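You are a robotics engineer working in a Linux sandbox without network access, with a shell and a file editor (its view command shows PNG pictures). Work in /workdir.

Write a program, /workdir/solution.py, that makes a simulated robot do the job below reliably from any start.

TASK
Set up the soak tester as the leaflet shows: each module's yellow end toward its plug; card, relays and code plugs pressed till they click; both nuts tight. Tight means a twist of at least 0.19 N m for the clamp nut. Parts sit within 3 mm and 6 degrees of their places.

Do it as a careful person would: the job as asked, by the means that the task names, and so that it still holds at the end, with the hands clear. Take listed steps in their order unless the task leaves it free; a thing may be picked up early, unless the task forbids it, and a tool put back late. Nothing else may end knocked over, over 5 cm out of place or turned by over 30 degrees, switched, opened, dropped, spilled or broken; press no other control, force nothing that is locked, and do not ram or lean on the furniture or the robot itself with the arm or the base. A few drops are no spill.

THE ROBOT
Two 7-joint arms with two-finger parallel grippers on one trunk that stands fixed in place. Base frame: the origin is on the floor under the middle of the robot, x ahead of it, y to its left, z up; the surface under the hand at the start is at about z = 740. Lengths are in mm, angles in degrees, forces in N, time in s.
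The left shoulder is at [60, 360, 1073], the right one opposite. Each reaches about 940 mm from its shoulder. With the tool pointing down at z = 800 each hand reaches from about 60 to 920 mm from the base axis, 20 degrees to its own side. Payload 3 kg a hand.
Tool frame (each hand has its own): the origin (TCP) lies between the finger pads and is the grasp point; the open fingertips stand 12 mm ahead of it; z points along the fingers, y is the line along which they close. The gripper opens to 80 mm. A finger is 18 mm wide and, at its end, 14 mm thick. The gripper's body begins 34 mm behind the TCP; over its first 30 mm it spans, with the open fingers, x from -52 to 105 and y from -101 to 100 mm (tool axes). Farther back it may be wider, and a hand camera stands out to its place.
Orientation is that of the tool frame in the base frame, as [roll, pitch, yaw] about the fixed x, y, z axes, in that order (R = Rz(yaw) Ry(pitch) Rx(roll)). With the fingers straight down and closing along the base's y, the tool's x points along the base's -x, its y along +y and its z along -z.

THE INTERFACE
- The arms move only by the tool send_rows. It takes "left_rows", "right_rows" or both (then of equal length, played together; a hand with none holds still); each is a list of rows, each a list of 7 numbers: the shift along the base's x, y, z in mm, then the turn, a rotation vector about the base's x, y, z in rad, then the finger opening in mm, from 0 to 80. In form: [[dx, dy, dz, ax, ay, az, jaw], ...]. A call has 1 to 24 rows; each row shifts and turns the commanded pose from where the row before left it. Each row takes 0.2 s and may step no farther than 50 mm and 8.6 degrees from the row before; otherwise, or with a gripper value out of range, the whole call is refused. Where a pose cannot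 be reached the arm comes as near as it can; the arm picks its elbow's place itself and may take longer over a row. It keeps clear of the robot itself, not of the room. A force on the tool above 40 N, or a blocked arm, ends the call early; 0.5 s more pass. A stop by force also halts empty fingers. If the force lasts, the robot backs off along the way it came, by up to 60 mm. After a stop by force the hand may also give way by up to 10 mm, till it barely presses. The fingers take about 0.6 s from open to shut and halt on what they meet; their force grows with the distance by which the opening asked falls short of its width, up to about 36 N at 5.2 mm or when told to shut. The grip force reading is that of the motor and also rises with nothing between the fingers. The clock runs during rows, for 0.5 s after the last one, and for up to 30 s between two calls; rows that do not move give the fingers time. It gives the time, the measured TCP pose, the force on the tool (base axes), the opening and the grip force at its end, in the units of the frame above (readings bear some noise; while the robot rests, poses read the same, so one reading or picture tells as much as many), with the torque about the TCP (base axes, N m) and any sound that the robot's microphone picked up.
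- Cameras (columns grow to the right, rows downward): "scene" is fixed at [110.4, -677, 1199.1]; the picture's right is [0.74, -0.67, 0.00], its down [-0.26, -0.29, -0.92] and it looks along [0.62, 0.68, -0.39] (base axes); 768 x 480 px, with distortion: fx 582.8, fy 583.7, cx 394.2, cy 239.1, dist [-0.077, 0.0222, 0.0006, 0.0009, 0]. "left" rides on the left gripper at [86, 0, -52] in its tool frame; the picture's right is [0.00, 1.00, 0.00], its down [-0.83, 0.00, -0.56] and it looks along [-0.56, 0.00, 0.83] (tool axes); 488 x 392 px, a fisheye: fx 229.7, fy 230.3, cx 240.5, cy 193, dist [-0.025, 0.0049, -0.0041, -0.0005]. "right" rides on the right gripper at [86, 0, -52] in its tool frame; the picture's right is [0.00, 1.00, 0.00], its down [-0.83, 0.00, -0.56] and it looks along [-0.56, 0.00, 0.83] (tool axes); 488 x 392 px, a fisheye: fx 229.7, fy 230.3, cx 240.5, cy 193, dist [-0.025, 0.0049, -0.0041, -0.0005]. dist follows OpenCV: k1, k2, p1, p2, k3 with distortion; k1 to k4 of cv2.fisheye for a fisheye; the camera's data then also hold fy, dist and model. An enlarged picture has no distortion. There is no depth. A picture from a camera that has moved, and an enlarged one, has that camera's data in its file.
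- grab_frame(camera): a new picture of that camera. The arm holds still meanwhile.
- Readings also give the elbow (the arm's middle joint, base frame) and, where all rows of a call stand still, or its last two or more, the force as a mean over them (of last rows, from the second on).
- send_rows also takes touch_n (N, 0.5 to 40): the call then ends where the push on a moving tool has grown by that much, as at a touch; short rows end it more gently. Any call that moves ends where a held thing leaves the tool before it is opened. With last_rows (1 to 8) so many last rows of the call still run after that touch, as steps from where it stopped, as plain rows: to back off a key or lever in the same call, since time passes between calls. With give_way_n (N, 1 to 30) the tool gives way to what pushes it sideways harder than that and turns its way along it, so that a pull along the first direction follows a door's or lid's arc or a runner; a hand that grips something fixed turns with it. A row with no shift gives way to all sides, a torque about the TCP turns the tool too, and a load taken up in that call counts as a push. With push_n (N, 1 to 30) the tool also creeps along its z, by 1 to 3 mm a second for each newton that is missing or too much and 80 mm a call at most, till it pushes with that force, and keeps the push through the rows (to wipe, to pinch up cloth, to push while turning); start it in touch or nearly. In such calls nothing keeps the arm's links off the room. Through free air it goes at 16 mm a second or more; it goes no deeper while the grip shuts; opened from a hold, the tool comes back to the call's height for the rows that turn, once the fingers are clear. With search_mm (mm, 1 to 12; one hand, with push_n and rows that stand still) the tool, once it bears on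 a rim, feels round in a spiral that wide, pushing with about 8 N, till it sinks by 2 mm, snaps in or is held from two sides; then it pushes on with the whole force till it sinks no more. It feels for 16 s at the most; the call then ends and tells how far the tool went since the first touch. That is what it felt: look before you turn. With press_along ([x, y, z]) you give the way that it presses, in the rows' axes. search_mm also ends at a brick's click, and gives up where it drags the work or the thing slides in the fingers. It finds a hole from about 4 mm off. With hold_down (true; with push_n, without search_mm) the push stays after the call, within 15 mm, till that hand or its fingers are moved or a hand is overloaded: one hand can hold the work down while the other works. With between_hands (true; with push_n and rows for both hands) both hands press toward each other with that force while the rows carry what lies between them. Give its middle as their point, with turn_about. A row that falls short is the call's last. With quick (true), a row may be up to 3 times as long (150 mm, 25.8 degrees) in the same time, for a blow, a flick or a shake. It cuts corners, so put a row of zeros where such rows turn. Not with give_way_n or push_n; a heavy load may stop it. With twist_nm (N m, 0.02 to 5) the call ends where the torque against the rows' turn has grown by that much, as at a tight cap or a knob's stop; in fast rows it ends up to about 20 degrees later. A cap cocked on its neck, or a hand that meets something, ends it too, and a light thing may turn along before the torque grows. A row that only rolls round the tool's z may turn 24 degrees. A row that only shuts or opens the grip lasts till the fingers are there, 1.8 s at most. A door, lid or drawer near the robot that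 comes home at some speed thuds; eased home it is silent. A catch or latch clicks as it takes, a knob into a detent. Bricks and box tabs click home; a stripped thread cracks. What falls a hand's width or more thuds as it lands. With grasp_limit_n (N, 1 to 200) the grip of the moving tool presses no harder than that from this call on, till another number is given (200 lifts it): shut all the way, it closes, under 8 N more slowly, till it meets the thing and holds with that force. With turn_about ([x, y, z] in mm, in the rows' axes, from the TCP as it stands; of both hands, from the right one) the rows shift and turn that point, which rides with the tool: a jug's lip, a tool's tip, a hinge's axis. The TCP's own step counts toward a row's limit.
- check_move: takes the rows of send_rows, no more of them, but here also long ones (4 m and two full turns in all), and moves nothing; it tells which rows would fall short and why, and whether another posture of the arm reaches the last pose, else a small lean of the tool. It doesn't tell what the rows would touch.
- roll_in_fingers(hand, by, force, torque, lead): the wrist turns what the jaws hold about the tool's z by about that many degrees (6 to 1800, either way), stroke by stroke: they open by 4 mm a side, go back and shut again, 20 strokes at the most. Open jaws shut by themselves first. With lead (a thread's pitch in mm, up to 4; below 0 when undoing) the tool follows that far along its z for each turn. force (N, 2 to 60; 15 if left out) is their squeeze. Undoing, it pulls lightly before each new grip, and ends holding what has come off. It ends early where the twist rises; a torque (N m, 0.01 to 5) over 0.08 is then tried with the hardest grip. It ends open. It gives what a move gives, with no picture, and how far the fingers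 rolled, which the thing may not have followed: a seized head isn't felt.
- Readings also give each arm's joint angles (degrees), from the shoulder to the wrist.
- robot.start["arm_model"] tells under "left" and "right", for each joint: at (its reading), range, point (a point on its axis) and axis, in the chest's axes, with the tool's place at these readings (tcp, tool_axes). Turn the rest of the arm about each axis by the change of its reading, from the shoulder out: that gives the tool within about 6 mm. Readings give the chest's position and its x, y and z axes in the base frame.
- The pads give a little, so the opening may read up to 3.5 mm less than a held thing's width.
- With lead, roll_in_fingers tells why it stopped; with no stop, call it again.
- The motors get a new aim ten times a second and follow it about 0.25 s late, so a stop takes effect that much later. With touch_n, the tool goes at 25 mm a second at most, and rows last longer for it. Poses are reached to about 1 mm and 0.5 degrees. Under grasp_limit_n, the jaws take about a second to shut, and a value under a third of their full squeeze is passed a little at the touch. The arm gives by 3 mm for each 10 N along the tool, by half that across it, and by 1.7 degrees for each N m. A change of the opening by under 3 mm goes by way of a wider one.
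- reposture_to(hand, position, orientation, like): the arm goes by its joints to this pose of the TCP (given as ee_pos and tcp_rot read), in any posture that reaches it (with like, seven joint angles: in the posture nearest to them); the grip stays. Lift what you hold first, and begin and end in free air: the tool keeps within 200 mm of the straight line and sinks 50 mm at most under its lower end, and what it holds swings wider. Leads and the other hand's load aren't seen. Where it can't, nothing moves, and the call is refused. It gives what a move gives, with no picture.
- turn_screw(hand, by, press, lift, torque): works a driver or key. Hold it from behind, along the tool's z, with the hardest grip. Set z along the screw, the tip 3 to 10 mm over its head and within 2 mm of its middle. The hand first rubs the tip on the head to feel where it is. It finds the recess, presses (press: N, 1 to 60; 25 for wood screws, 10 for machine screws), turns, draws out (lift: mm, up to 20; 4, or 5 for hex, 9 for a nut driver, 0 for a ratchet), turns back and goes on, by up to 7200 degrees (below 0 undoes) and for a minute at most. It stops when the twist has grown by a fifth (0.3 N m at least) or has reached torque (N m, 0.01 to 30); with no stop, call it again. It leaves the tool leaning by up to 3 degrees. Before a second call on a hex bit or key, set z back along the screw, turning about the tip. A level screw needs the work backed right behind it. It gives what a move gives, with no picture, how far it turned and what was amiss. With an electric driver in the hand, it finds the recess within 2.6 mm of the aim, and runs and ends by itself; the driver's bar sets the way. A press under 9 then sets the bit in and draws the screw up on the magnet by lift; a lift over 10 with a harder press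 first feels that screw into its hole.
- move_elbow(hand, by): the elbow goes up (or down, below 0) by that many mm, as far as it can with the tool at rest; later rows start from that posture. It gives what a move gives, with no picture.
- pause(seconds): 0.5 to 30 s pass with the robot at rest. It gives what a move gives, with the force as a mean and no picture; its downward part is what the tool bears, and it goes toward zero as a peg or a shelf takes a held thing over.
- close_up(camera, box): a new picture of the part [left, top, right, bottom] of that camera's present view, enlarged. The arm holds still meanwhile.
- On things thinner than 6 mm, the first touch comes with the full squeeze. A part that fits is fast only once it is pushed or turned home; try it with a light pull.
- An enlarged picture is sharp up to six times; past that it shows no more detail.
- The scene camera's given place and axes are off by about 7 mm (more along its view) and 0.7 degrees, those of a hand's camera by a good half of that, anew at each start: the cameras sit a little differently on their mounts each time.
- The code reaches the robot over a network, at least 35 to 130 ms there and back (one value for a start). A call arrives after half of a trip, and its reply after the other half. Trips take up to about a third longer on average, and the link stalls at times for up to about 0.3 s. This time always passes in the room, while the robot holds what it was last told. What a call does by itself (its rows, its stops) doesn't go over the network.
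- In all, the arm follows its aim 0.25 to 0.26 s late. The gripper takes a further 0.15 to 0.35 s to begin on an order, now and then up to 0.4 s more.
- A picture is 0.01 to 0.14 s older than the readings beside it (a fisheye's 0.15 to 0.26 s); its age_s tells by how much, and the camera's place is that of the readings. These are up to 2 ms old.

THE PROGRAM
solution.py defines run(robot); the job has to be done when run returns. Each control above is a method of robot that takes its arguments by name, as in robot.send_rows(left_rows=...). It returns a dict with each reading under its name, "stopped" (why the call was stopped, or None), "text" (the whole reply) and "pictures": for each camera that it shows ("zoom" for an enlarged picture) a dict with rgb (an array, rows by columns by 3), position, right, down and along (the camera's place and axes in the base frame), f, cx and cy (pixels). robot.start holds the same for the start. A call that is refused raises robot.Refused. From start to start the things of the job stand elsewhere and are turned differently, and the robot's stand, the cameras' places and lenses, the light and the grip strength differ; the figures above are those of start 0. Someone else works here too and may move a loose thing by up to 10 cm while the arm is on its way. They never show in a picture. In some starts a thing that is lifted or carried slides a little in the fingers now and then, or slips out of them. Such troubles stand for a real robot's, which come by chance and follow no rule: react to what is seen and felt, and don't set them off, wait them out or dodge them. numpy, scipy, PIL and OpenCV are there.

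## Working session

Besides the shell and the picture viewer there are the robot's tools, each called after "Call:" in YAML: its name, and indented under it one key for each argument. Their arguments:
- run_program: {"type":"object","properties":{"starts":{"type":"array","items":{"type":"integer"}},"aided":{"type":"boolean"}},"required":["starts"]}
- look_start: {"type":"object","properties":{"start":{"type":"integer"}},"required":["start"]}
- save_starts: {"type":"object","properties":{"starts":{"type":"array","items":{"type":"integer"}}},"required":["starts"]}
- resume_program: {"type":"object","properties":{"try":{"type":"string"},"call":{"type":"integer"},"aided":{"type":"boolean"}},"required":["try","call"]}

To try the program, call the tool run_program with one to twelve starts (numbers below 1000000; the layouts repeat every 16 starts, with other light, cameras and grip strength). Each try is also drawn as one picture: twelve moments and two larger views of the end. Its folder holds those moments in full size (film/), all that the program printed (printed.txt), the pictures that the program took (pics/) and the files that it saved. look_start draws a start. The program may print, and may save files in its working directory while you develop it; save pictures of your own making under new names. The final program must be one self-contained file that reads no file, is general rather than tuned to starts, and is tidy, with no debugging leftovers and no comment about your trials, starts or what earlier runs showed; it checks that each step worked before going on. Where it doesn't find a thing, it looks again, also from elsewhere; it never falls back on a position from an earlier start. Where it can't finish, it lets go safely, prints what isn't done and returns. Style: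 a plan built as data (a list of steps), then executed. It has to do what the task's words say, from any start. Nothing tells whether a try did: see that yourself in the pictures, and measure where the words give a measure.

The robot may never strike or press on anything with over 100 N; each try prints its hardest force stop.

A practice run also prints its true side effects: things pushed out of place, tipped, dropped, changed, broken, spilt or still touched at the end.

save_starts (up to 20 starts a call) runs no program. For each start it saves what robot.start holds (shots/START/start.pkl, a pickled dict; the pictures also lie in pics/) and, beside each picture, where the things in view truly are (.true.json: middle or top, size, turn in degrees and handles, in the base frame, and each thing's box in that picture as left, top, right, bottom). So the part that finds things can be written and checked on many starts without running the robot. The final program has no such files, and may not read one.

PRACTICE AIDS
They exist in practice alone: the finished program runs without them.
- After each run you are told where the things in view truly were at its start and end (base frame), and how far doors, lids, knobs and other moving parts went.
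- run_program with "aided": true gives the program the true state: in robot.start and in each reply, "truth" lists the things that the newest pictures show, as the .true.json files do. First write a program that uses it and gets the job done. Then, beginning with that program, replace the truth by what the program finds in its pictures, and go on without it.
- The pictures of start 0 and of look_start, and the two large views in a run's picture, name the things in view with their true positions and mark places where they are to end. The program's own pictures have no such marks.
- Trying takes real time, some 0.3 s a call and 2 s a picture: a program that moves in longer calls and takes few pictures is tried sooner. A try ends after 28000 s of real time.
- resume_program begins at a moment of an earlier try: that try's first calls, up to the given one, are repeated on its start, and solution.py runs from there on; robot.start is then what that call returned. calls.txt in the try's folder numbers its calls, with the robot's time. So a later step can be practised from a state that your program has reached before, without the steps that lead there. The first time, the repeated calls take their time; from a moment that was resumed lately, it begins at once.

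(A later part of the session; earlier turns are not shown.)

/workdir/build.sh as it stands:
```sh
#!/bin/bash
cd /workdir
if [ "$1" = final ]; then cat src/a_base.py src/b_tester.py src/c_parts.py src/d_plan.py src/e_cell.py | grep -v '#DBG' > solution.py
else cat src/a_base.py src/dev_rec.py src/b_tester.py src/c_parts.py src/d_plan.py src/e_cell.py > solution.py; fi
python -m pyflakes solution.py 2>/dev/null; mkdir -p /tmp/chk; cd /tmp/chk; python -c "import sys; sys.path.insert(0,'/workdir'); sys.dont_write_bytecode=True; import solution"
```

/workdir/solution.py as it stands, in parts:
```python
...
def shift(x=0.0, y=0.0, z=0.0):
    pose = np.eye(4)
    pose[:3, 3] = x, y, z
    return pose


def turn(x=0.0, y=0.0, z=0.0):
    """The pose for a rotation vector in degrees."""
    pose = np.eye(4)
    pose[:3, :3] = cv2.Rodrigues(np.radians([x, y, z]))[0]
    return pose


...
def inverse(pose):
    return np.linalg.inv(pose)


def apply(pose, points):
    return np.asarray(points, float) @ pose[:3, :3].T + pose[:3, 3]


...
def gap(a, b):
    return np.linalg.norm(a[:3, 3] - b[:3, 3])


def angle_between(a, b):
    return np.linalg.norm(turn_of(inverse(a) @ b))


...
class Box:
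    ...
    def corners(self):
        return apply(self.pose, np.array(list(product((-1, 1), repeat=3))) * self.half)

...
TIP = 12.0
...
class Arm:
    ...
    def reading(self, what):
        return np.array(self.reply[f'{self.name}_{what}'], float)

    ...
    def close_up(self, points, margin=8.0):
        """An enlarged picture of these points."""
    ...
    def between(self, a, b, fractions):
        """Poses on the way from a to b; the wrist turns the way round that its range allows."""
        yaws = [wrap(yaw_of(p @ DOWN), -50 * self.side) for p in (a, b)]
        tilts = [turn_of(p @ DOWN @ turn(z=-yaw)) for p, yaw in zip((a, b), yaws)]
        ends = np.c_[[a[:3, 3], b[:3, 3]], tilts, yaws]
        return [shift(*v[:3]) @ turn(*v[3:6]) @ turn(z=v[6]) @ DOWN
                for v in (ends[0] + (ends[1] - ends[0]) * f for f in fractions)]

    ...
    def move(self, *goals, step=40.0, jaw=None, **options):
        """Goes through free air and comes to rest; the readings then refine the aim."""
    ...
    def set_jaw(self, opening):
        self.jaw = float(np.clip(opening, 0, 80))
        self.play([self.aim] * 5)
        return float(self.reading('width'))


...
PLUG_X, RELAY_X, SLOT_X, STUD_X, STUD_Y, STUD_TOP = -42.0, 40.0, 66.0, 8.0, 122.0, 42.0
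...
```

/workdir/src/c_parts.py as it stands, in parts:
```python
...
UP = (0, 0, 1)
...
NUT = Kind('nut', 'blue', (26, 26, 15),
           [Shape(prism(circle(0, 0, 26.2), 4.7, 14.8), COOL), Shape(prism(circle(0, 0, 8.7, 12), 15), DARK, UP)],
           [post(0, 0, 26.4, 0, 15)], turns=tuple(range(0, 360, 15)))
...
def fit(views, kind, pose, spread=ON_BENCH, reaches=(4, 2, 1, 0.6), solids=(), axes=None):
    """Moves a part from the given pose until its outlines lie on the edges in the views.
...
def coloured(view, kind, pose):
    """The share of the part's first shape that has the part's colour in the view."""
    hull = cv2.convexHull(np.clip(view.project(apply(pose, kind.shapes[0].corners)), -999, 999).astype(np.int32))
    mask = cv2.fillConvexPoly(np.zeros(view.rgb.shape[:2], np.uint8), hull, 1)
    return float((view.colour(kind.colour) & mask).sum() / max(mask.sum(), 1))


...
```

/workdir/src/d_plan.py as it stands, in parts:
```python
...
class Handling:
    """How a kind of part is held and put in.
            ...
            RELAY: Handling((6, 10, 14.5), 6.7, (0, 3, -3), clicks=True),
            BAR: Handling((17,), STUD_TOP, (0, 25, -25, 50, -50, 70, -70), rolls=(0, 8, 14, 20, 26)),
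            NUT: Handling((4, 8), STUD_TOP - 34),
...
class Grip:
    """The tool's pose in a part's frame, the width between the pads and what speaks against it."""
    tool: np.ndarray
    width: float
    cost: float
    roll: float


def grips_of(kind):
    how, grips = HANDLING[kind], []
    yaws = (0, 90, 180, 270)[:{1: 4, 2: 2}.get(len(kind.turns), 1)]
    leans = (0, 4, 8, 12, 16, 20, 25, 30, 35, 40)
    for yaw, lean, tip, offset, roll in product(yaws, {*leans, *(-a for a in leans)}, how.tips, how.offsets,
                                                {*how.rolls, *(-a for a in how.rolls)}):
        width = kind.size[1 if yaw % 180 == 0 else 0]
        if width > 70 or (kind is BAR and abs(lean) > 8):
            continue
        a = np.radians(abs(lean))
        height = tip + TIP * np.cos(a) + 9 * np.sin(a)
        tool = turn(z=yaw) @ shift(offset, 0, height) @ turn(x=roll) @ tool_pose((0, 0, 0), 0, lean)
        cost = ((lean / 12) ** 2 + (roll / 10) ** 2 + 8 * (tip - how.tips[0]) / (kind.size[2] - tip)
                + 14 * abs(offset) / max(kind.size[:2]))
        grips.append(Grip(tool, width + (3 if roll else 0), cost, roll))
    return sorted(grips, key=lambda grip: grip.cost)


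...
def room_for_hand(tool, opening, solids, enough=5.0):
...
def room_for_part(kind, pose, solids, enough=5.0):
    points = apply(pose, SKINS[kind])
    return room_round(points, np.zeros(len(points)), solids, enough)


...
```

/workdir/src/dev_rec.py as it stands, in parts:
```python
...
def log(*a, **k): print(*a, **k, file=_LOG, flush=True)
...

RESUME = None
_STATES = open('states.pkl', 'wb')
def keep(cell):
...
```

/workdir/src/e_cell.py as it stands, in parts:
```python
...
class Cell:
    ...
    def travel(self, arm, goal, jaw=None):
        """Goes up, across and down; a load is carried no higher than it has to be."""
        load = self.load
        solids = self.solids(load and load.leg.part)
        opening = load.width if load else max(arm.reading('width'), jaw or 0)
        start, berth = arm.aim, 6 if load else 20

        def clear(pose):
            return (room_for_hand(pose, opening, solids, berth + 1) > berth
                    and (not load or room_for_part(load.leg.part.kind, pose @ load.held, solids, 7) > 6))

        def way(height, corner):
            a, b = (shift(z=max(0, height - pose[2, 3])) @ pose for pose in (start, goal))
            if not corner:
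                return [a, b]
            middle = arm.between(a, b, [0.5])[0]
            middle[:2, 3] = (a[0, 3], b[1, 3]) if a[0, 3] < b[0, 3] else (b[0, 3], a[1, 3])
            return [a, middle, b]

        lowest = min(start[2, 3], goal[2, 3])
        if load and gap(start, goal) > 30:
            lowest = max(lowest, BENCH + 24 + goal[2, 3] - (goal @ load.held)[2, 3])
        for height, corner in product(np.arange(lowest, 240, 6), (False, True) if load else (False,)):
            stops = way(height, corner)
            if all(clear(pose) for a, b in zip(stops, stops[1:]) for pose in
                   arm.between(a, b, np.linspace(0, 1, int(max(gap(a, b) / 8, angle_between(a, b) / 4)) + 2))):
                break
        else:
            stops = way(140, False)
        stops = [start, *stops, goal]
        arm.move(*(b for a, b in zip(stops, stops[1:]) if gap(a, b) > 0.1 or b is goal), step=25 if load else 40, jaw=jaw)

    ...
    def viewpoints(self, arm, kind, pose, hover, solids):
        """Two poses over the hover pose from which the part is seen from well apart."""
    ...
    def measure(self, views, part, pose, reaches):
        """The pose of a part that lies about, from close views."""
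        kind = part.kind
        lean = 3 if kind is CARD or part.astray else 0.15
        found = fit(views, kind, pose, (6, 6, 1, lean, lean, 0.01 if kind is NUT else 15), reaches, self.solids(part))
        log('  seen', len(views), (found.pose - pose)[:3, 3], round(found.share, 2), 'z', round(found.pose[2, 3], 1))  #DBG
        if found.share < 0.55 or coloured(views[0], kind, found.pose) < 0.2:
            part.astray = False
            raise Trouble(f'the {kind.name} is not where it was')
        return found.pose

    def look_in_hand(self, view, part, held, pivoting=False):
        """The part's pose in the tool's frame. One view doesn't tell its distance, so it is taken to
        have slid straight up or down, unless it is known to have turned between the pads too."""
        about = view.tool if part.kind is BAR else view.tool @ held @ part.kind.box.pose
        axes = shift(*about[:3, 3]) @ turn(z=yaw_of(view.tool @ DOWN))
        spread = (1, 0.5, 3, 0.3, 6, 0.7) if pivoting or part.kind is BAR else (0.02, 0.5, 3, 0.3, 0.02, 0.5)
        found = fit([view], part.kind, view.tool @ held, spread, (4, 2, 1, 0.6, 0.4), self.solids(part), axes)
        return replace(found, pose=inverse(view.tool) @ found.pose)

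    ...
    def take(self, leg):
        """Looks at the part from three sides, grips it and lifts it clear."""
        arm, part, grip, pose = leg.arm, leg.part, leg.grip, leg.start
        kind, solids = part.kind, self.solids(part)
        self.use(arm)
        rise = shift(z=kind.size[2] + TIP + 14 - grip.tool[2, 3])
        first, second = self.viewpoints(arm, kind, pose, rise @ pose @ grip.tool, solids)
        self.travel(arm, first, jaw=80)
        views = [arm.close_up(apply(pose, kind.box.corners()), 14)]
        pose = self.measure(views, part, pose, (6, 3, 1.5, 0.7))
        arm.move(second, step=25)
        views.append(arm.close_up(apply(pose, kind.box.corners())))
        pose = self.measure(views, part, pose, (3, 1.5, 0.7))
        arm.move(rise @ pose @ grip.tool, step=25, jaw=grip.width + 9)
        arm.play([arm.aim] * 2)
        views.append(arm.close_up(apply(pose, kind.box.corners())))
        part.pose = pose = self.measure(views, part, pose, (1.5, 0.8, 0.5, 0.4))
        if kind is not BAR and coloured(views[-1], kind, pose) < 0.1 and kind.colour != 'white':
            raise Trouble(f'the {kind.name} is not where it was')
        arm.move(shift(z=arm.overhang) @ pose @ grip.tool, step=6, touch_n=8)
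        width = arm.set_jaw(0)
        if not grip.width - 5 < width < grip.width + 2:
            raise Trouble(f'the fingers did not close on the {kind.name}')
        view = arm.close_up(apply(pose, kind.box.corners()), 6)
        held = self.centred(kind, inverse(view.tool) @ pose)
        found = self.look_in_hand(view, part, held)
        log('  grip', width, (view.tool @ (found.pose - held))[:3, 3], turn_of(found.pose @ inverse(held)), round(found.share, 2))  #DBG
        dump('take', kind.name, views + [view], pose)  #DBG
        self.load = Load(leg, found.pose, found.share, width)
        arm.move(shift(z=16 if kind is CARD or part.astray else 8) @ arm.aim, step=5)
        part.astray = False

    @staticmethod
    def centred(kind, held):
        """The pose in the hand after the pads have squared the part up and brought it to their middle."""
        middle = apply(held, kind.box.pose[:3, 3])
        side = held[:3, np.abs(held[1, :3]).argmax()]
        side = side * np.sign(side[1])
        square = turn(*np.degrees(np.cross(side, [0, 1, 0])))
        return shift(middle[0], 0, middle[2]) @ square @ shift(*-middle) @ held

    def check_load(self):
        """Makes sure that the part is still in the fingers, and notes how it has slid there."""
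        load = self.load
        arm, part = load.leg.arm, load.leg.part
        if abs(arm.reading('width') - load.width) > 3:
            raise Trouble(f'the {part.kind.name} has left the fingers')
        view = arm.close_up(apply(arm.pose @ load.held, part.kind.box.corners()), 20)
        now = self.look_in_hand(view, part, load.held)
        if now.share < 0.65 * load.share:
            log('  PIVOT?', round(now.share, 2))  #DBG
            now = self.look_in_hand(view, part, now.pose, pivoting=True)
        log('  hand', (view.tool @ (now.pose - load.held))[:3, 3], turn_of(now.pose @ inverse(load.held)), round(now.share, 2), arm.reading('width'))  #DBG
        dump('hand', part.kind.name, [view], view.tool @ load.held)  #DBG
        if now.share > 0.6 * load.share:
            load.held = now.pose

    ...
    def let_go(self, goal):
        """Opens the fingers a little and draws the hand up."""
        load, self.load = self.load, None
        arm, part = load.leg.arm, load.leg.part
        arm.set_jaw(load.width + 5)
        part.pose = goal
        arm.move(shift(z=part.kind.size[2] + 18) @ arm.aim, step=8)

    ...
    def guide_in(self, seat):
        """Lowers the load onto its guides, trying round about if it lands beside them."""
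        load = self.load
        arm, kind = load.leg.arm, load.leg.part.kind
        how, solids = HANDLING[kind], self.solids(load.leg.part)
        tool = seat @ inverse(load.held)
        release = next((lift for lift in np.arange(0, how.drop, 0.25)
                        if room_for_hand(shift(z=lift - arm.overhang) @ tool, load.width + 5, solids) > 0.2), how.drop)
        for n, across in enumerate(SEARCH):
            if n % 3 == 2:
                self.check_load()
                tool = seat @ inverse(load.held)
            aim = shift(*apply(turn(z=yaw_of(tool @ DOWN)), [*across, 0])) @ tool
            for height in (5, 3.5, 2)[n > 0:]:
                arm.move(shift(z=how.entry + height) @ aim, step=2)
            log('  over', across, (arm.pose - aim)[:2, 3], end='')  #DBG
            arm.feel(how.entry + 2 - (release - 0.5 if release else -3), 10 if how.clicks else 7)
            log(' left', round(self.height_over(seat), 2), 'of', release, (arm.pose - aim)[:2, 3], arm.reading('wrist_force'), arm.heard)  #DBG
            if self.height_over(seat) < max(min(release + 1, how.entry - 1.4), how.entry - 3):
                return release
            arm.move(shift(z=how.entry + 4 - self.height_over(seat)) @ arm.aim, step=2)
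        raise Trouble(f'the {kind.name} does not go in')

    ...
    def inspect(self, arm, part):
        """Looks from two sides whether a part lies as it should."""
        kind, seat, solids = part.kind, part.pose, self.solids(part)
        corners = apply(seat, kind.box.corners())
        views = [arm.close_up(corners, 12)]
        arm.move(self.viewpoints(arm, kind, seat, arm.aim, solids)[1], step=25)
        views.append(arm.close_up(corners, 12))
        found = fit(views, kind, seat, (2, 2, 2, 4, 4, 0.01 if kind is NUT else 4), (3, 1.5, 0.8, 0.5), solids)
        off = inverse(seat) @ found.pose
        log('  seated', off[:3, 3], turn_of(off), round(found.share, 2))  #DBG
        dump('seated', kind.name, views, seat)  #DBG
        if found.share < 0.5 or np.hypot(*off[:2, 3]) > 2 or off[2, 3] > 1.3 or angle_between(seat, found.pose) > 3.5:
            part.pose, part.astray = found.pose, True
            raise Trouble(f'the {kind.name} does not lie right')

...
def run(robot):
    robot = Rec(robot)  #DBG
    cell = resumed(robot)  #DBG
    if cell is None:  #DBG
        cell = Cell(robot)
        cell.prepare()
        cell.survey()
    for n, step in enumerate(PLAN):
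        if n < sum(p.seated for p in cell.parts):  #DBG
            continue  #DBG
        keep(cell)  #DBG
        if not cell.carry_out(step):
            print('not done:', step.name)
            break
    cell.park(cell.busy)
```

```bash
cd /workdir; python - <<'E'
def sub(f,a,b,n=1):
    s=open(f).read(); assert s.count(a)>=1,(f,a); open(f,'w').write(s.replace(a,b) if n==0 else s.replace(a,b,n))
c='src/c_parts.py'; d='src/d_plan.py'; e='src/e_cell.py'
# grips: way of approach
sub(d,'''    """The tool's pose in a part's frame, the width between the pads and what speaks against it."""
    tool: np.ndarray
    width: float
    cost: float
    roll: float
''','''    """The tool's pose in a part's frame, the width between the pads and what speaks against it.

    A rolled grip holds the part by two of its edges, and the hand comes and goes at that slant.
    """
    tool: np.ndarray
    width: float
    cost: float
    roll: float

    def back(self, pose, height):
        """The tool's pose when it is drawn back from a part at this pose."""
        across = pose[:3, :3] @ self.tool[:3, 1]
        way = UP - across * across[2]
        return shift(*way * height / way[2])
''')
sub(d,"grips.append(Grip(tool, width + (3 if roll else 0), cost, roll))","grips.append(Grip(tool, width + min(abs(roll) / 7, 2.6), cost, roll))")
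sub(d,"BAR: Handling((17,), STUD_TOP,","BAR: Handling((17,), STUD_TOP,")
# travel
sub(e,'''        """Goes up, across and down; a load is carried no higher than it has to be."""
        load = self.load
        solids = self.solids(load and load.leg.part)
        opening = load.width if load else max(arm.reading('width'), jaw or 0)
        start, berth = arm.aim, 6 if load else 20

        def clear(pose):
            return (room_for_hand(pose, opening, solids, berth + 1) > berth
                    and (not load or room_for_part(load.leg.part.kind, pose @ load.held, solids, 7) > 6))
''','''        """Goes up, across and down; a load is carried no higher than it has to be."""
        load = self.load
        solids = self.solids(load and load.leg.part)
        opening = load.width if load else max(arm.reading('width'), jaw or 0)
        if jaw and room_for_hand(arm.aim, opening, solids) < 4:
            arm.move(shift(z=45) @ arm.aim, step=20)
        start = arm.aim

        def clear(stops, berth):
            return all(room_for_hand(pose, opening, solids, berth + 1) > berth
                       and (not load or room_for_part(load.leg.part.kind, pose @ load.held, solids, 7) > 6)
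                       for a, b in zip(stops, stops[1:]) for pose in
                       arm.between(a, b, np.linspace(0, 1, int(max(gap(a, b) / 8, angle_between(a, b) / 4)) + 2)))
''')
sub(e,'''        lowest = min(start[2, 3], goal[2, 3])
        if load and gap''','''        if not load and gap(start, goal) < 150 and clear([start, goal], 6):
            arm.move(goal, step=25, jaw=jaw)
            return
        lowest = min(start[2, 3], goal[2, 3])
        if load and gap''')
sub(e,'''            stops = way(height, corner)
            if all(clear(pose) for a, b in zip(stops, stops[1:]) for pose in
                   arm.between(a, b, np.linspace(0, 1, int(max(gap(a, b) / 8, angle_between(a, b) / 4)) + 2))):
                break
''','''            stops = way(height, corner)
            if clear(stops, 6 if load else 20):
                break
''')
sub(e,'''        found = fit(views, kind, pose, (6, 6, 1, lean, lean, 0.01 if kind is NUT else 15), reaches, self.solids(part))
        log('  seen', len(views), (found.pose - pose)[:3, 3], round(found.share, 2), 'z', round(found.pose[2, 3], 1))  #DBG
        if found.share < 0.55 or coloured(views[0], kind, found.pose) < 0.2:
''','''        spread = (6, 6, 1 if len(views) > 1 else 0.1, lean, lean, 0.01 if kind is NUT else 15)
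        found = fit(views, kind, pose, spread, reaches, self.solids(part))
        log('  seen', len(views), (found.pose - pose)[:3, 3], round(found.share, 2), round(found.last_share, 2), 'z', round(found.pose[2, 3], 1))  #DBG
        doubtful = found.share < 0.75 and coloured(views[0], kind, found.pose) < 0.2
        if doubtful or found.share < 0.55 or found.last_share < 0.42:
''')
a=open(e).read(); i=a.index("        rise = shift(z=kind.size[2] + TIP + 14"); j=a.index("        arm.move(shift(z=arm.overhang) @ pose @ grip.tool")
a=a[:i]+'''        rise = grip.back(pose, kind.size[2] + TIP + 14 - grip.tool[2, 3])
        first, second = self.viewpoints(arm, kind, pose, rise @ pose @ grip.tool, solids)
        self.travel(arm, first, jaw=80)
        views = [arm.close_up(apply(pose, kind.box.corners()), 14)]
        pose = self.measure(views, part, pose, (6, 3, 1.5, 0.7))
        self.travel(arm, second)
        views.append(arm.close_up(apply(pose, kind.box.corners())))
        pose = self.measure(views, part, pose, (3, 1.5, 0.7))
        arm.set_jaw(grip.width + 9)
        self.travel(arm, rise @ pose @ grip.tool)
        views.append(arm.close_up(apply(pose, kind.box.corners())))
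        part.pose = pose = self.measure(views, part, pose, (1.5, 0.8, 0.5, 0.4))
'''+a[j:]
open(e,'w').write(a)
sub(e,"held = self.centred(kind, inverse(view.tool) @ pose)","held = self.centred(kind, grip, inverse(view.tool) @ pose)")
sub(e,'''    def centred(kind, held):
        """The pose in the hand after the pads have squared the part up and brought it to their middle."""
        middle = apply(held, kind.box.pose[:3, 3])
        side = held[:3, np.abs(held[1, :3]).argmax()]
        side = side * np.sign(side[1])
        square = turn(*np.degrees(np.cross(side, [0, 1, 0])))
        return shift(middle[0], 0, middle[2]) @ square @ shift(*-middle) @ held
''','''    def centred(grip, held):
        """The pose in the hand after the pads have squared the part up and brought it to their middle."""
        middle = apply(held, grip.tool[:3, 3])
        across = held[:3, :3] @ grip.tool[:3, 1]
        return shift(middle[0], 0, middle[2]) @ turn(*np.degrees(np.cross(across, [0, 1, 0]))) @ shift(*-middle) @ held
''')
sub(e,"self.centred(kind, grip,","self.centred(grip,")
sub(e,"arm.move(shift(z=part.kind.size[2] + 18) @ arm.aim, step=8)","arm.move(load.leg.grip.back(goal, part.kind.size[2] + 18) @ arm.aim, step=8)")
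sub(e,"arm.move(self.viewpoints(arm, kind, seat, arm.aim, solids)[1], step=25)","self.travel(arm, self.viewpoints(arm, kind, seat, arm.aim, solids)[1])")
sub(e,'''        now = self.look_in_hand(view, part, load.held)
        if now.share < 0.65 * load.share:
''','''        now = self.look_in_hand(view, part, load.held, (1, 0.6, 0.4))
        if now.share < 0.85 * load.share:
            now = max(now, self.look_in_hand(view, part, load.held), key=lambda found: found.count)
        if now.share < 0.65 * load.share:
''')
sub(e,"def look_in_hand(self, view, part, held, pivoting=False):","def look_in_hand(self, view, part, held, reaches=(4, 2, 1, 0.6, 0.4), pivoting=False):")
sub(e,"spread, (4, 2, 1, 0.6, 0.4), self.solids(part), axes)","spread, reaches, self.solids(part), axes)")
sub(e,"10 if how.clicks else 7)","10 if how.clicks else 8)")
sub(e,'''        if n < sum(p.seated for p in cell.parts):  #DBG
''','''        if n < SKIP + sum(p.seated for p in cell.parts):  #DBG
''')
sub('src/dev_rec.py',"RESUME = None","RESUME = None\nSKIP = 0")
E
sed -i 's/^python -m pyflakes/sed -i "s\/^SKIP = 0\/SKIP = ${SKIP:-0}\/" solution.py\npython -m pyflakes/' build.sh; SKIP=17 ./build.sh; grep -n '^SKIP' solution.py
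```

```text
432:SKIP = 17
```

Call:
run_program:
  starts: [0,2,4,9,10,13]

```text
start 0: the program ran to its end; ended at 658 s after 189 calls; force stops 0; side effects: none; picture: runs/015_start0/film.png
truly, at the start (base frame, mm): test socket middle [614.0, 19.0, 745.0], turned -75.0 degrees; test socket middle [685.0, 115.0, 745.0], turned -122.0 degrees; test socket middle [823.0, 154.0, 745.0], turned -64.0 degrees; test socket middle [688.0, 200.0, 745.0], turned -62.0 degrees; reference module middle [620.0, 279.0, 744.0], turned -121.0 degrees; reference module middle [790.0, 374.0, 744.0], turned -111.0 degrees; reference module middle [740.0, 274.0, 744.0], turned -57.0 degrees; reference module middle [683.0, 350.0, 744.0], turned -99.0 degrees; clamp bar middle [913.0, 123.0, 757.0], turned -82.0 degrees; logger card middle [903.0, -392.0, 769.0], turned -111.0 degrees; relay middle [743.0, -256.0, 750.0], turned -107.0 degrees; relay middle [792.0, -270.0, 750.0], turned -82.0 degrees; relay middle [671.0, -253.0, 750.0], turned -86.0 degrees; relay middle [835.0, -330.0, 750.0], turned -73.0 degrees; code plug middle [597.0, -299.0, 748.0], turned -85.0 degrees; code plug middle [645.0, -131.0, 748.0], turned -115.0 degrees
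truly, at the end (base frame, mm): test socket middle [614.0, 19.0, 745.0], turned -75.0 degrees; test socket middle [685.0, 115.0, 745.0], turned -122.0 degrees; test socket middle [823.0, 154.0, 745.0], turned -64.0 degrees; test socket middle [688.0, 200.0, 745.0], turned -62.0 degrees; reference module middle [620.0, 279.0, 744.0], turned -121.0 degrees; reference module middle [790.0, 374.0, 744.0], turned -111.0 degrees; reference module middle [740.0, 274.0, 744.0], turned -57.0 degrees; reference module middle [683.0, 350.0, 744.0], turned -99.0 degrees; clamp bar middle [788.0, -50.0, 771.0], turned -90.0 degrees; logger card middle [903.0, -392.0, 769.0], turned -111.0 degrees; relay middle [743.0, -256.0, 750.0], turned -107.0 degrees; relay middle [792.0, -270.0, 750.0], turned -82.0 degrees; relay middle [671.0, -253.0, 750.0], turned -86.0 degrees; relay middle [835.0, -330.0, 750.0], turned -73.0 degrees; code plug middle [597.0, -299.0, 748.0], turned -85.0 degrees; code plug middle [634.0, -38.0, 748.0], turned -178.0 degrees

start 2: the program ran to its end; ended at 785 s after 211 calls; force stops 0; side effects: none; picture: runs/015_start2/film.png
truly, at the start (base frame, mm): test socket middle [697.0, 113.0, 745.0], turned -55.0 degrees; test socket middle [709.0, 214.0, 745.0], turned -101.0 degrees; test socket middle [808.0, 155.0, 745.0], turned -81.0 degrees; test socket middle [774.0, 226.0, 745.0], turned -84.0 degrees; reference module middle [614.0, 199.0, 744.0], turned -80.0 degrees; reference module middle [709.0, 285.0, 744.0], turned -70.0 degrees; reference module middle [833.0, 229.0, 744.0], turned -61.0 degrees; reference module middle [837.0, 350.0, 744.0], turned -131.0 degrees; clamp bar middle [906.0, 214.0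, 757.0], turned -82.0 degrees; logger card middle [859.0, -392.0, 769.0], turned -61.0 degrees; relay middle [688.0, -146.0, 750.0], turned -90.0 degrees; relay middle [698.0, -206.0, 750.0], turned -83.0 degrees; relay middle [679.0, -377.0, 750.0], turned -80.0 degrees; relay middle [765.0, -454.0, 750.0], turned -70.0 degrees; code plug middle [630.0, -299.0, 748.0], turned -83.0 degrees; code plug middle [750.0, -204.0, 748.0], turned -86.0 degrees
truly, at the end (base frame, mm): test socket middle [697.0, 113.0, 745.0], turned -55.0 degrees; test socket middle [709.0, 214.0, 745.0], turned -101.0 degrees; test socket middle [808.0, 155.0, 745.0], turned -81.0 degrees; test socket middle [774.0, 226.0, 745.0], turned -84.0 degrees; reference module middle [614.0, 199.0, 744.0], turned -80.0 degrees; reference module middle [709.0, 285.0, 744.0], turned -70.0 degrees; reference module middle [833.0, 229.0, 744.0], turned -61.0 degrees; reference module middle [837.0, 350.0, 744.0], turned -131.0 degrees; clamp bar middle [788.0, -50.0, 771.0], turned -90.0 degrees; logger card middle [859.0, -392.0, 769.0], turned -61.0 degrees; relay middle [688.0, -146.0, 750.0], turned -90.0 degrees; relay middle [698.0, -206.0, 750.0], turned -83.0 degrees; relay middle [679.0, -377.0, 750.0], turned -80.0 degrees; relay middle [765.0, -454.0, 750.0], turned -70.0 degrees; code plug middle [630.0, -299.0, 748.0], turned -83.0 degrees; code plug middle [750.0, -204.0, 748.0], turned -86.0 degrees

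start 4: the program ran to its end; ended at 687 s after 190 calls; force stops 0; side effects: none; picture: runs/015_start4/film.png
truly, at the start (base frame, mm): test socket middle [641.0, 74.0, 745.0], turned -114.0 degrees; test socket middle [712.0, 169.0, 745.0], turned -62.0 degrees; test socket middle [790.0, 162.0, 745.0], turned -122.0 degrees; test socket middle [785.0, 226.0, 745.0], turned -99.0 degrees; reference module middle [664.0, 245.0, 744.0], turned -99.0 degrees; reference module middle [719.0, 319.0, 744.0], turned -76.0 degrees; reference module middle [714.0, 250.0, 744.0], turned -107.0 degrees; reference module middle [787.0, 328.0, 744.0], turned -119.0 degrees; clamp bar middle [868.0, 230.0, 757.0], turned -94.0 degrees; logger card middle [918.0, -387.0, 769.0], turned -54.0 degrees; relay middle [688.0, -146.0, 750.0], turned -96.0 degrees; relay middle [662.0, -246.0, 750.0], turned -120.0 degrees; relay middle [743.0, -250.0, 750.0], turned -104.0 degrees; relay middle [676.0, -408.0, 750.0], turned -92.0 degrees; code plug middle [711.0, -343.0, 748.0], turned -97.0 degrees; code plug middle [644.0, -176.0, 748.0], turned -109.0 degrees
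truly, at the end (base frame, mm): test socket middle [641.0, 74.0, 745.0], turned -114.0 degrees; test socket middle [712.0, 169.0, 745.0], turned -62.0 degrees; test socket middle [790.0, 162.0, 745.0], turned -122.0 degrees; test socket middle [785.0, 226.0, 745.0], turned -99.0 degrees; reference module middle [664.0, 245.0, 744.0], turned -99.0 degrees; reference module middle [719.0, 319.0, 744.0], turned -76.0 degrees; reference module middle [714.0, 250.0, 744.0], turned -107.0 degrees; reference module middle [787.0, 328.0, 744.0], turned -119.0 degrees; clamp bar middle [788.0, -51.0, 771.0], turned 90.0 degrees; logger card middle [918.0, -387.0, 769.0], turned -54.0 degrees; relay middle [688.0, -146.0, 750.0], turned -96.0 degrees; relay middle [662.0, -246.0, 750.0], turned -120.0 degrees; relay middle [743.0, -250.0, 750.0], turned -104.0 degrees; relay middle [676.0, -408.0, 750.0], turned -92.0 degrees; code plug middle [711.0, -343.0, 748.0], turned -97.0 degrees; code plug middle [644.0, -176.0, 748.0], turned -109.0 degrees

start 9: the program ran to its end; ended at 266 s after 166 calls; force stops 0; side effects: none; picture: runs/015_start9/film.png
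truly, at the start (base frame, mm): test socket middle [594.0, 59.0, 745.0], turned -90.0 degrees; test socket middle [613.0, 216.0, 745.0], turned -79.0 degrees; test socket middle [788.0, 134.0, 745.0], turned -63.0 degrees; test socket middle [759.0, 200.0, 745.0], turned -64.0 degrees; reference module middle [654.0, 282.0, 744.0], turned -96.0 degrees; reference module middle [691.0, 356.0, 744.0], turned -58.0 degrees; reference module middle [818.0, 276.0, 744.0], turned -91.0 degrees; reference module middle [769.0, 359.0, 744.0], turned -101.0 degrees; clamp bar middle [898.0, 253.0, 757.0], turned -105.0 degrees; logger card middle [858.0, -383.0, 769.0], turned -92.0 degrees; relay middle [889.0, -230.0, 750.0], turned -85.0 degrees; relay middle [792.0, -297.0, 750.0], turned -55.0 degrees; relay middle [656.0, -371.0, 750.0], turned -114.0 degrees; relay middle [898.0, -291.0, 750.0], turned -73.0 degrees; code plug middle [646.0, -276.0, 748.0], turned -116.0 degrees; code plug middle [601.0, -210.0, 748.0], turned -67.0 degrees
truly, at the end (base frame, mm): test socket middle [594.0, 59.0, 745.0], turned -90.0 degrees; test socket middle [613.0, 216.0, 745.0], turned -79.0 degrees; test socket middle [788.0, 134.0, 745.0], turned -63.0 degrees; test socket middle [759.0, 200.0, 745.0], turned -64.0 degrees; reference module middle [654.0, 282.0, 744.0], turned -96.0 degrees; reference module middle [691.0, 356.0, 744.0], turned -58.0 degrees; reference module middle [818.0, 276.0, 744.0], turned -91.0 degrees; reference module middle [769.0, 359.0, 744.0], turned -101.0 degrees; clamp bar middle [670.0, 110.0, 757.0], turned 90.0 degrees; logger card middle [858.0, -383.0, 769.0], turned -92.0 degrees; relay middle [889.0, -230.0, 750.0], turned -85.0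 degrees; relay middle [792.0, -297.0, 750.0], turned -55.0 degrees; relay middle [656.0, -371.0, 750.0], turned -114.0 degrees; relay middle [898.0, -291.0, 750.0], turned -73.0 degrees; code plug middle [646.0, -276.0, 748.0], turned -116.0 degrees; code plug middle [601.0, -210.0, 748.0], turned -67.0 degrees
clamp bar: the clamp bar is not where it was
clamp bar: the clamp bar is not where it was
clamp bar: no clamp bar is within reach
clamp bar: the clamp bar is not where it was
not done: clamp bar

start 10: the program ran to its end; ended at 203 s after 140 calls; force stops 0; side effects: none; picture: runs/015_start10/film.png
truly, at the start (base frame, mm): test socket middle [626.0, 106.0, 745.0], turned -67.0 degrees; test socket middle [709.0, 209.0, 745.0], turned -106.0 degrees; test socket middle [672.0, 30.0, 745.0], turned -106.0 degrees; test socket middle [783.0, 131.0, 745.0], turned -114.0 degrees; reference module middle [767.0, 242.0, 744.0], turned -85.0 degrees; reference module middle [635.0, 205.0, 744.0], turned -71.0 degrees; reference module middle [770.0, 290.0, 744.0], turned -113.0 degrees; reference module middle [817.0, 230.0, 744.0], turned -80.0 degrees; clamp bar middle [937.0, 234.0, 757.0], turned -120.0 degrees; logger card middle [875.0, -412.0, 769.0], turned -79.0 degrees; relay middle [704.0, -150.0, 750.0], turned -110.0 degrees; relay middle [809.0, -236.0, 750.0], turned -105.0 degrees; relay middle [753.0, -353.0, 750.0], turned -100.0 degrees; relay middle [782.0, -449.0, 750.0], turned -86.0 degrees; code plug middle [601.0, -264.0, 748.0], turned -106.0 degrees; code plug middle [615.0, -142.0, 748.0], turned -51.0 degrees
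truly, at the end (base frame, mm): test socket middle [626.0, 106.0, 745.0], turned -67.0 degrees; test socket middle [709.0, 209.0, 745.0], turned -106.0 degrees; test socket middle [672.0, 30.0, 745.0], turned -106.0 degrees; test socket middle [783.0, 131.0, 745.0], turned -114.0 degrees; reference module middle [767.0, 242.0, 744.0], turned -85.0 degrees; reference module middle [635.0, 205.0, 744.0], turned -71.0 degrees; reference module middle [770.0, 290.0, 744.0], turned -113.0 degrees; reference module middle [817.0, 230.0, 744.0], turned -80.0 degrees; clamp bar middle [937.0, 234.0, 757.0], turned -120.0 degrees; logger card middle [875.0, -412.0, 769.0], turned -79.0 degrees; relay middle [704.0, -150.0, 750.0], turned -110.0 degrees; relay middle [809.0, -236.0, 750.0], turned -105.0 degrees; relay middle [753.0, -353.0, 750.0], turned -100.0 degrees; relay middle [782.0, -449.0, 750.0], turned -86.0 degrees; code plug middle [601.0, -264.0, 748.0], turned -106.0 degrees; code plug middle [615.0, -142.0, 748.0], turned -51.0 degrees
clamp bar: no clamp bar is within reach
clamp bar: no clamp bar is within reach
clamp bar: no clamp bar is within reach
clamp bar: no clamp bar is within reach
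not done: clamp bar

start 13: the program crashed; ended at 38 s after 25 calls; force stops 0; side effects: none; picture: runs/015_start13/film.png
truly, at the start (base frame, mm): test socket middle [622.0, 115.0, 745.0], turned -118.0 degrees; test socket middle [670.0, 224.0, 745.0], turned -80.0 degrees; test socket middle [753.0, 127.0, 745.0], turned -66.0 degrees; test socket middle [834.0, 198.0, 745.0], turned -100.0 degrees; reference module middle [738.0, 250.0, 744.0], turned -93.0 degrees; reference module middle [647.0, 289.0, 744.0], turned -47.0 degrees; reference module middle [739.0, 196.0, 744.0], turned -81.0 degrees; reference module middle [777.0, 351.0, 744.0], turned -112.0 degrees; clamp bar middle [922.0, 267.0, 757.0], turned -84.0 degrees; logger card middle [843.0, -389.0, 769.0], turned -120.0 degrees; relay middle [642.0, -238.0, 750.0], turned -90.0 degrees; relay middle [758.0, -207.0, 750.0], turned -99.0 degrees; relay middle [669.0, -278.0, 750.0], turned -117.0 degrees; relay middle [832.0, -289.0, 750.0], turned -70.0 degrees; code plug middle [667.0, -372.0, 748.0], turned -131.0 degrees; code plug middle [805.0, -222.0, 748.0], turned -119.0 degrees
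truly, at the end (base frame, mm): test socket middle [622.0, 115.0, 745.0], turned -118.0 degrees; test socket middle [670.0, 224.0, 745.0], turned -80.0 degrees; test socket middle [753.0, 127.0, 745.0], turned -66.0 degrees; test socket middle [834.0, 198.0, 745.0], turned -100.0 degrees; reference module middle [738.0, 250.0, 744.0], turned -93.0 degrees; reference module middle [647.0, 289.0, 744.0], turned -47.0 degrees; reference module middle [739.0, 196.0, 744.0], turned -81.0 degrees; reference module middle [777.0, 351.0, 744.0], turned -112.0 degrees; clamp bar middle [922.0, 267.0, 757.0], turned -84.0 degrees; logger card middle [843.0, -389.0, 769.0], turned -120.0 degrees; relay middle [642.0, -238.0, 750.0], turned -90.0 degrees; relay middle [758.0, -207.0, 750.0], turned -99.0 degrees; relay middle [669.0, -278.0, 750.0], turned -117.0 degrees; relay middle [832.0, -289.0, 750.0], turned -70.0 degrees; code plug middle [667.0, -372.0, 748.0], turned -131.0 degrees; code plug middle [805.0, -222.0, 748.0], turned -119.0 degrees
Traceback (most recent call last):
  File "solution.py", line 1507, in run
    cell.prepare()
    ~~~~~~~~~~~~^^
  File "solution.py", line 1189, in prepare
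    calibrate(arm)
    ~~~~~~~~~^^^^^
  File "solution.py", line 582, in calibrate
    raise Trouble('the views of the board do not agree')
<run_path>.Trouble: the views of the board do not agree
```

```bash
cd /workdir; for s in 0 2 4 9; do W=420 ./lg 015_start$s; done
```

```text
== /workdir/runs/015_start0
left [780.39 -50.43 752.99] [ 0.03 -0.02 0.08] [-0.25 2.43 6.25] [-0.05 0.12 -0.04] 0.24 10
overhang 1.16
right [779.67 -50.64 754.28] [ 0.03 -0.05 0.02] [-0.56 -2.68 1.33] [-0.28 0.21 -0.22] 0.15 10
overhang 0.25
survey 0 {} [array([278.9 , -17.76])]
clamp bar call 74 left via [-110. 0.] 14.0 [132.7 174.05] -172 grip 20.6 [ -0. -70. 30.14] [26. 14. 86.]
 seen 3 [ 0.16 -0.23 -0.65] 0.89 0.8 z -15.4
 grip 19.8 [-0.13 0.01 0.31] [ 0.04 -0.15 0.31] 0.91
 hand [ 0.25 -0.01 -0.52] [-0.07 0.25 0.07] 0.78 20.0
 down -0.78
clamp bar call 91 right final 2.8 [-110. 0.] 0 grip 18.0 [ 0. 0. 29.6] [ 3. -3. 90.]
 seen 3 [-0.19 -0.03 -0.38] 0.94 0.96 z -14.8
 grip 17.7 [-0.06 -0.02 -0.03] [-0.01 0.08 -0.08] 0.87
 hand [-0.02 0.07 0.09] [-0.01 -0.12 0.03] 0.94 17.7
 over (0, 0) [ 0.42 -0.03] left -0.7 of 0.0 [0.28 0.25] [-0.2 -1. 0. ] 
 seated [-0.02 0.71 -0.46] [-0.21 -0.18 0.01] 0.67
left nut call 116 right via [-190. -120.] 2.5 [ 104.19 -245.07] -7 grip 26.0 [ 0. 0. 18.02] [ 0. -16. 0.]
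 seen 3 [-0.1 0.04 0.27] 0.95 0.91 z -14.2
 grip 24.9 [0.01 0.08 0.52] [ 0.06 -0. -0.02] 0.77
 hand [ 0. -0.07 -0.06] [-0.02 -0. 0. ] 0.82 24.9
 down 0.13
left nut call 133 left final 0.6 [-190. -120.] 0 grip 26.0 [ 0. 0. 16.] [0. 0. 0.]
 seen 3 [-0.05 -0.04 0.26] 0.95 0.85 z -14.1
 grip 24.9 [-0. -0.02 0.41] [ 0.04 -0. 0. ] 1.0
 hand [-0. 0.04 -0.01] [ 0.04 -0. 0. ] 1.0 24.9
 on stud 7.64 [ 0.33 -0.03] [ 0.4 -1. -0.2] 152
 roll 3.93 None ['time: 331.7', 'fingers rolled: 1130.0', 'strokes: 7'] 40.1
 roll 0.82 None ['time: 394.7', 'fingers rolled: 890.0', 'strokes: 6'] 39.8
 roll 0.72 the twist at the wrist rose to the torque asked for ['time: 431.3', 'fingers rolled: 236.0', 'strokes: 4', 'stopped: the twist at the wrist rose to the torque asked for'] 39.3
 seated [-0.16 0.06 -0.02] [-0.05 0.63 -0. ] 0.94
right nut call 161 right final 6.5 [ 12.35 -155.08] 86 grip 26.0 [ 0. 0. 20.] [0. 0. 0.]
 seen 3 [ 0.02 0.03 -0.2 ] 0.97 0.92 z -14.1
 grip 24.4 [-0.13 0.01 0.02] [ 0. -0. -0.01] 1.0
 hand [-0. -0.03 -0.07] [-0. -0. 0.] 1.0 24.4
 on stud 7.7 [-0.03 -0.01] [-1.1 -0.4 -1.1] 179
 roll 5.5 None ['time: 535.4', 'fingers rolled: 1000.0', 'strokes: 7'] 38.5
 roll 2.6 None ['time: 598.1', 'fingers rolled: 900.0', 'strokes: 6'] 38.5
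 roll 1.7 the twist at the wrist rose to the torque asked for ['time: 647.1', 'fingers rolled: 393.0', 'strokes: 5', 'stopped: the twist at the wrist rose to the torque asked for'] 39.0
 seated [ 0.04 0.29 -0.38] [ 0.39 0.04 -0. ] 0.95
== /workdir/runs/015_start2
left [779.52 -50.71 753.99] [-0.06 -0.04 -0.28] [-2.38 1.17 0.43] [ 0.55 -0.19 0.21] 0.29 10
overhang 0.01
right [779.51 -49.95 753.77] [-0.05 -0.01 -0.07] [4.98 1.08 6.04] [0.34 0.03 0.05] 0.12 10
overhang 0.72
survey 0 {} [array([279.06, -24.97])]
clamp bar call 74 left via [-170. 40.] 9.4 [124.74 262.92] -172 grip 20.6 [ -0. -50. 29.6] [19. 13. 88.]
 seen 3 [0.08 0.36 0.61] 0.87 0.83 z -14.7
 grip 19.8 [-0.22 0.18 -0.16] [0.03 0.15 0.29] 0.72
 hand [ 0.07 0.06 -0.01] [ 0.06 0.12 -0.04] 0.83 19.8
 down -0.75
clamp bar call 92 right final 2.8 [-170. 40.] 0 grip 18.0 [ 0. 0. 29.6] [ 3. -3. 90.]
 seen 3 [-0.07 0.01 -0.04] 0.92 0.98 z -14.6
 grip 18.2 [ 0.12 -0.01 -0.1 ] [ 0.02 0.13 -0.16] 1.0
 hand [-0.01 0.04 -0.18] [ 0.04 -0.03 0.04] 0.97 18.2
 over (0, 0) [ 0.22 -0.33] left -0.54 of 0.0 [-0.19 -0.5 ] [ 0.5 0. -1.6] 
 seated [ 0.3 -0.26 -0.99] [-0.29 -0.08 -0.09] 0.59
left nut call 117 right via [-190. 40.] 1.1 [ 60.49 -235.38] -28 grip 26.0 [ 0. 0. 16.6] [ 0. -4. 0.]
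 seen 3 [-0.12 0.02 0.22] 0.99 0.98 z -14.2
 grip 25.1 [0.07 0.13 0.7 ] [ 0.01 -0. -0. ] 1.0
 hand [-0. -0.06 -0.09] [-0.01 -0. -0. ] 0.99 25.2
 down -0.05
left nut call 135 left final 0.6 [-190. 40.] 0 grip 26.0 [ 0. 0. 16.] [0. 0. 0.]
 seen 3 [ 0.02 -0.04 0.02] 0.96 0.9 z -14.0
 grip 25.2 [-0. 0.14 0.43] [-0.01 -0. -0. ] 1.0
 hand [-0. -0.05 -0.06] [-0.06 -0. -0. ] 1.0 25.2
 on stud 7.55 [-0.08 0.31] [-0.4 -0.4 0.7] 153
 roll 3.27 None ['time: 327.2', 'fingers rolled: 1120.0', 'strokes: 7'] 39.4
 roll 0.07 None ['time: 388.4', 'fingers rolled: 900.0', 'strokes: 6'] 40.3
 roll -0.23 the twist at the wrist rose to the torque asked for ['time: 439.4', 'fingers rolled: 451.0', 'strokes: 5', 'stopped: the twist at the wrist rose to the torque asked for'] 40.3
 seated [-0.31 -0.08 -0.05] [-0.49 -0.05 -0. ] 0.92
right nut call 162 right via [-150. -40.] 9.9 [ 126.02 -219.94] -172 grip 26.0 [ 0. 0. 18.68] [ 0. 25. 0.]
 seen 3 [ 0.05 -0.03 -0.09] 0.99 0.96 z -14.7
 grip 25.2 [ 0.02 -0.12 0.52] [-0.03 -0. -0.01] 0.88
 hand [-0. -0.02 -0.02] [-0.03 -0. -0.02] 0.85 25.2
 down -0.47
right nut call 183 right final 0.6 [-150. -40.] 0 grip 26.0 [ 0. 0. 16.] [0. 0. 0.]
 seen 3 [ 0.14 -0.04 0.15] 0.94 0.85 z -14.3
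 grip 25.3 [0. 0.18 0.44] [ 0.11 -0. 0. ] 0.82
 hand [-0. -0.03 -0.07] [ 0.07 -0. 0. ] 1.0 25.3
 on stud 8.6 [0.16 0.02] [0.3 0. 1.2] 200
 roll 4.3 None ['time: 576.4', 'fingers rolled: 1000.0', 'strokes: 7'] 39.6
 roll 1.1 None ['time: 637.5', 'fingers rolled: 900.0', 'strokes: 6'] 39.7
 roll 1.0 None ['time: 711.8', 'fingers rolled: 831.0', 'strokes: 7'] 39.4
 roll 0.9 None ['time: 774.1', 'fingers rolled: 624.0', 'strokes: 8'] 38.9
 seated [ 0.32 -0.02 -0.34] [-0.09 0.59 0. ] 0.93
== /workdir/runs/015_start4
left [780.01 -50.52 753.13] [ 0.09 -0.04 -0.05] [ 1.66 3.23 -1.1 ] [0.24 0.6 0.24] 0.12 10
overhang 0.54
right [779.23 -50.37 753.57] [ 0.01 -0.01 -0.03] [-1.7 -0.85 -0.31] [ 0.32 0.15 -0.82] 0.13 10
overhang 0.79
survey 0 {} [array([271.58, -80.87])]
clamp bar call 74 left via [-190. 100.] 4.4 [ 87.24 279.54] -4 grip 20.0 [ 0. 0. 29.] [-11. -11. 90.]
 seen 3 [ 0.04 0.02 -0.43] 0.87 0.67 z -15.5
 grip 19.2 [ 0.93 0.32 -1.6 ] [ 0.05 -0.81 -0.13] 0.98
 hand [-0.14 -0.81 0.04] [ 0.1 -0.3 0.03] 0.98 19.2
 down -2.62
clamp bar call 92 right final 2.8 [-190. 100.] 0 grip 18.0 [ 0. 0. 29.6] [ 3. -3. 90.]
 seen 3 [-0.39 0.06 -0.75] 0.9 0.9 z -15.4
 grip 17.7 [-0.11 0.04 0.68] [-0.02 0.06 -0.19] 1.0
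 hand [-0.07 0.11 -0.11] [-0.01 -0.04 0.03] 1.0 17.7
 over (0, 0) [-0.02 -1.12] left -0.8 of 0.0 [ 0.07 -0.24] [-0.3 0.6 -2. ] 
 seated [ 0.48 -0.82 -0.99] [-0.24 -0.11 -0.11] 0.66
left nut call 117 right via [-170. -60.] 0.7 [ 59.09 -283.16] 3 grip 26.0 [ 0. 0. 16.] [0. 0. 0.]
 seen 3 [ 0.03 -0. -0.17] 0.97 0.92 z -13.9
 grip 24.7 [-0.01 0.14 0.13] [ 0. -0. 0.] 1.0
 hand [-0. 0.04 -0.05] [ 0.04 -0. -0. ] 1.0 24.7
 down -0.26
left nut call 135 left final 0.6 [-170. -60.] 0 grip 26.0 [ 0. 0. 16.] [0. 0. 0.]
 seen 3 [ 0.02 -0.06 0.19] 0.96 0.88 z -14.0
 grip 24.7 [-0. -0.04 0.55] [-0.05 -0. -0. ] 1.0
 hand [-0. 0.01 -0.08] [ 0.02 -0. -0.01] 1.0 24.7
 on stud 7.19 [-0.03 0.14] [-0.6 0.9 -0.1] 153
 roll 3.61 None ['time: 338.0', 'fingers rolled: 1130.0', 'strokes: 7'] 39.8
 roll 1.41 None ['time: 401.2', 'fingers rolled: 890.0', 'strokes: 6'] 39.9
 roll 1.5 the twist at the wrist rose to the torque asked for ['time: 448.5', 'fingers rolled: 312.0', 'strokes: 5', 'stopped: the twist at the wrist rose to the torque asked for'] 39.0
 seated [ 0.02 -0.06 -0.16] [-0.33 0.06 -0. ] 1.0
right nut call 162 right final 0.7 [ 52.26 -211.89] -8 grip 26.0 [ 0. 0. 16.] [0. 0. 0.]
 seen 3 [-0.15 0. 0.33] 0.96 0.89 z -13.7
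 grip 24.7 [0.03 0.19 0.13] [-0.01 -0. 0. ] 0.98
 hand [-0. -0.01 -0.04] [-0.02 -0. -0. ] 0.99 24.5
 on stud 8.06 [-0.14 0.15] [-1.1 -0.3 0.4] 180
 roll 4.75 None ['time: 551.1', 'fingers rolled: 1000.0', 'strokes: 7'] 39.0
 roll 2.35 None ['time: 614.4', 'fingers rolled: 900.0', 'strokes: 6'] 39.0
 roll 1.65 the twist at the wrist rose to the torque asked for ['time: 675.6', 'fingers rolled: 570.0', 'strokes: 6', 'stopped: the twist at the wrist rose to the torque asked for'] 39.7
 seated [0.04 0.34 0.04] [ 0.27 -0.01 0. ] 0.97
== /workdir/runs/015_start9
left [779.52 -50.65 752.88] [ 0.02 0.04 -0.02] [-1.7 3.7 9.93] [ 0.07 -0.57 0.24] 0.11 10
overhang 0.68
right [779.27 -49.74 753.76] [ 0.04 0.09 -0.08] [ 1.09 -0.77 0.34] [-0.11 -0.02 0.15] 0.1 10
overhang 0.76
survey 0 {} [array([ 237.27, -100.82])]
clamp bar call 74 left via [-110. 160.] 6.6 [116.94 304.06] -15 grip 20.6 [ 0. 0. 29.6] [-13. -19. 90.]
 seen 3 [0.2 0. 0.24] 0.88 0.67 z -15.2
 grip 19.5 [ 0.76 -0.11 -0.61] [ 0.05 -0.18 -0.03] 0.97
 hand [-0.14 0. -0.24] [ 0.03 0.06 -0.05] 0.88 19.2
 down -1.74
clamp bar call 92 right final 2.8 [-110. 160.] 0 grip 18.0 [ 0. 0. 29.6] [ 3. -3. 90.]
!! clamp bar: the clamp bar is not where it was
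TROUBLE call 95 [-157.76 140.84 189.01] 
survey 0 {} [array([ 237.27, -100.82])]
clamp bar call 114 right final 2.8 [-110.55 160.57] 0 grip 18.0 [ 0. 0. 29.6] [ 3. -3. 90.]
!! clamp bar: the clamp bar is not where it was
TROUBLE call 117 [-162.59 139.64 183.71] 
survey 1 {'clamp bar': 1} [array([ 237.27, -100.82])]
!! clamp bar: no clamp bar is within reach
TROUBLE call 144 [-68.7 440.2 199.02] 
survey 2 {'relay': 1} [array([ 237.27, -100.82])]
clamp bar call 163 right final 2.8 [-110.85 160.63] 0 grip 18.0 [ 0. 0. 29.6] [ 3. -3. 90.]
!! clamp bar: the clamp bar is not where it was
TROUBLE call 165 [-160.07 142.2 189.05] 
!! not done: clamp bar
```

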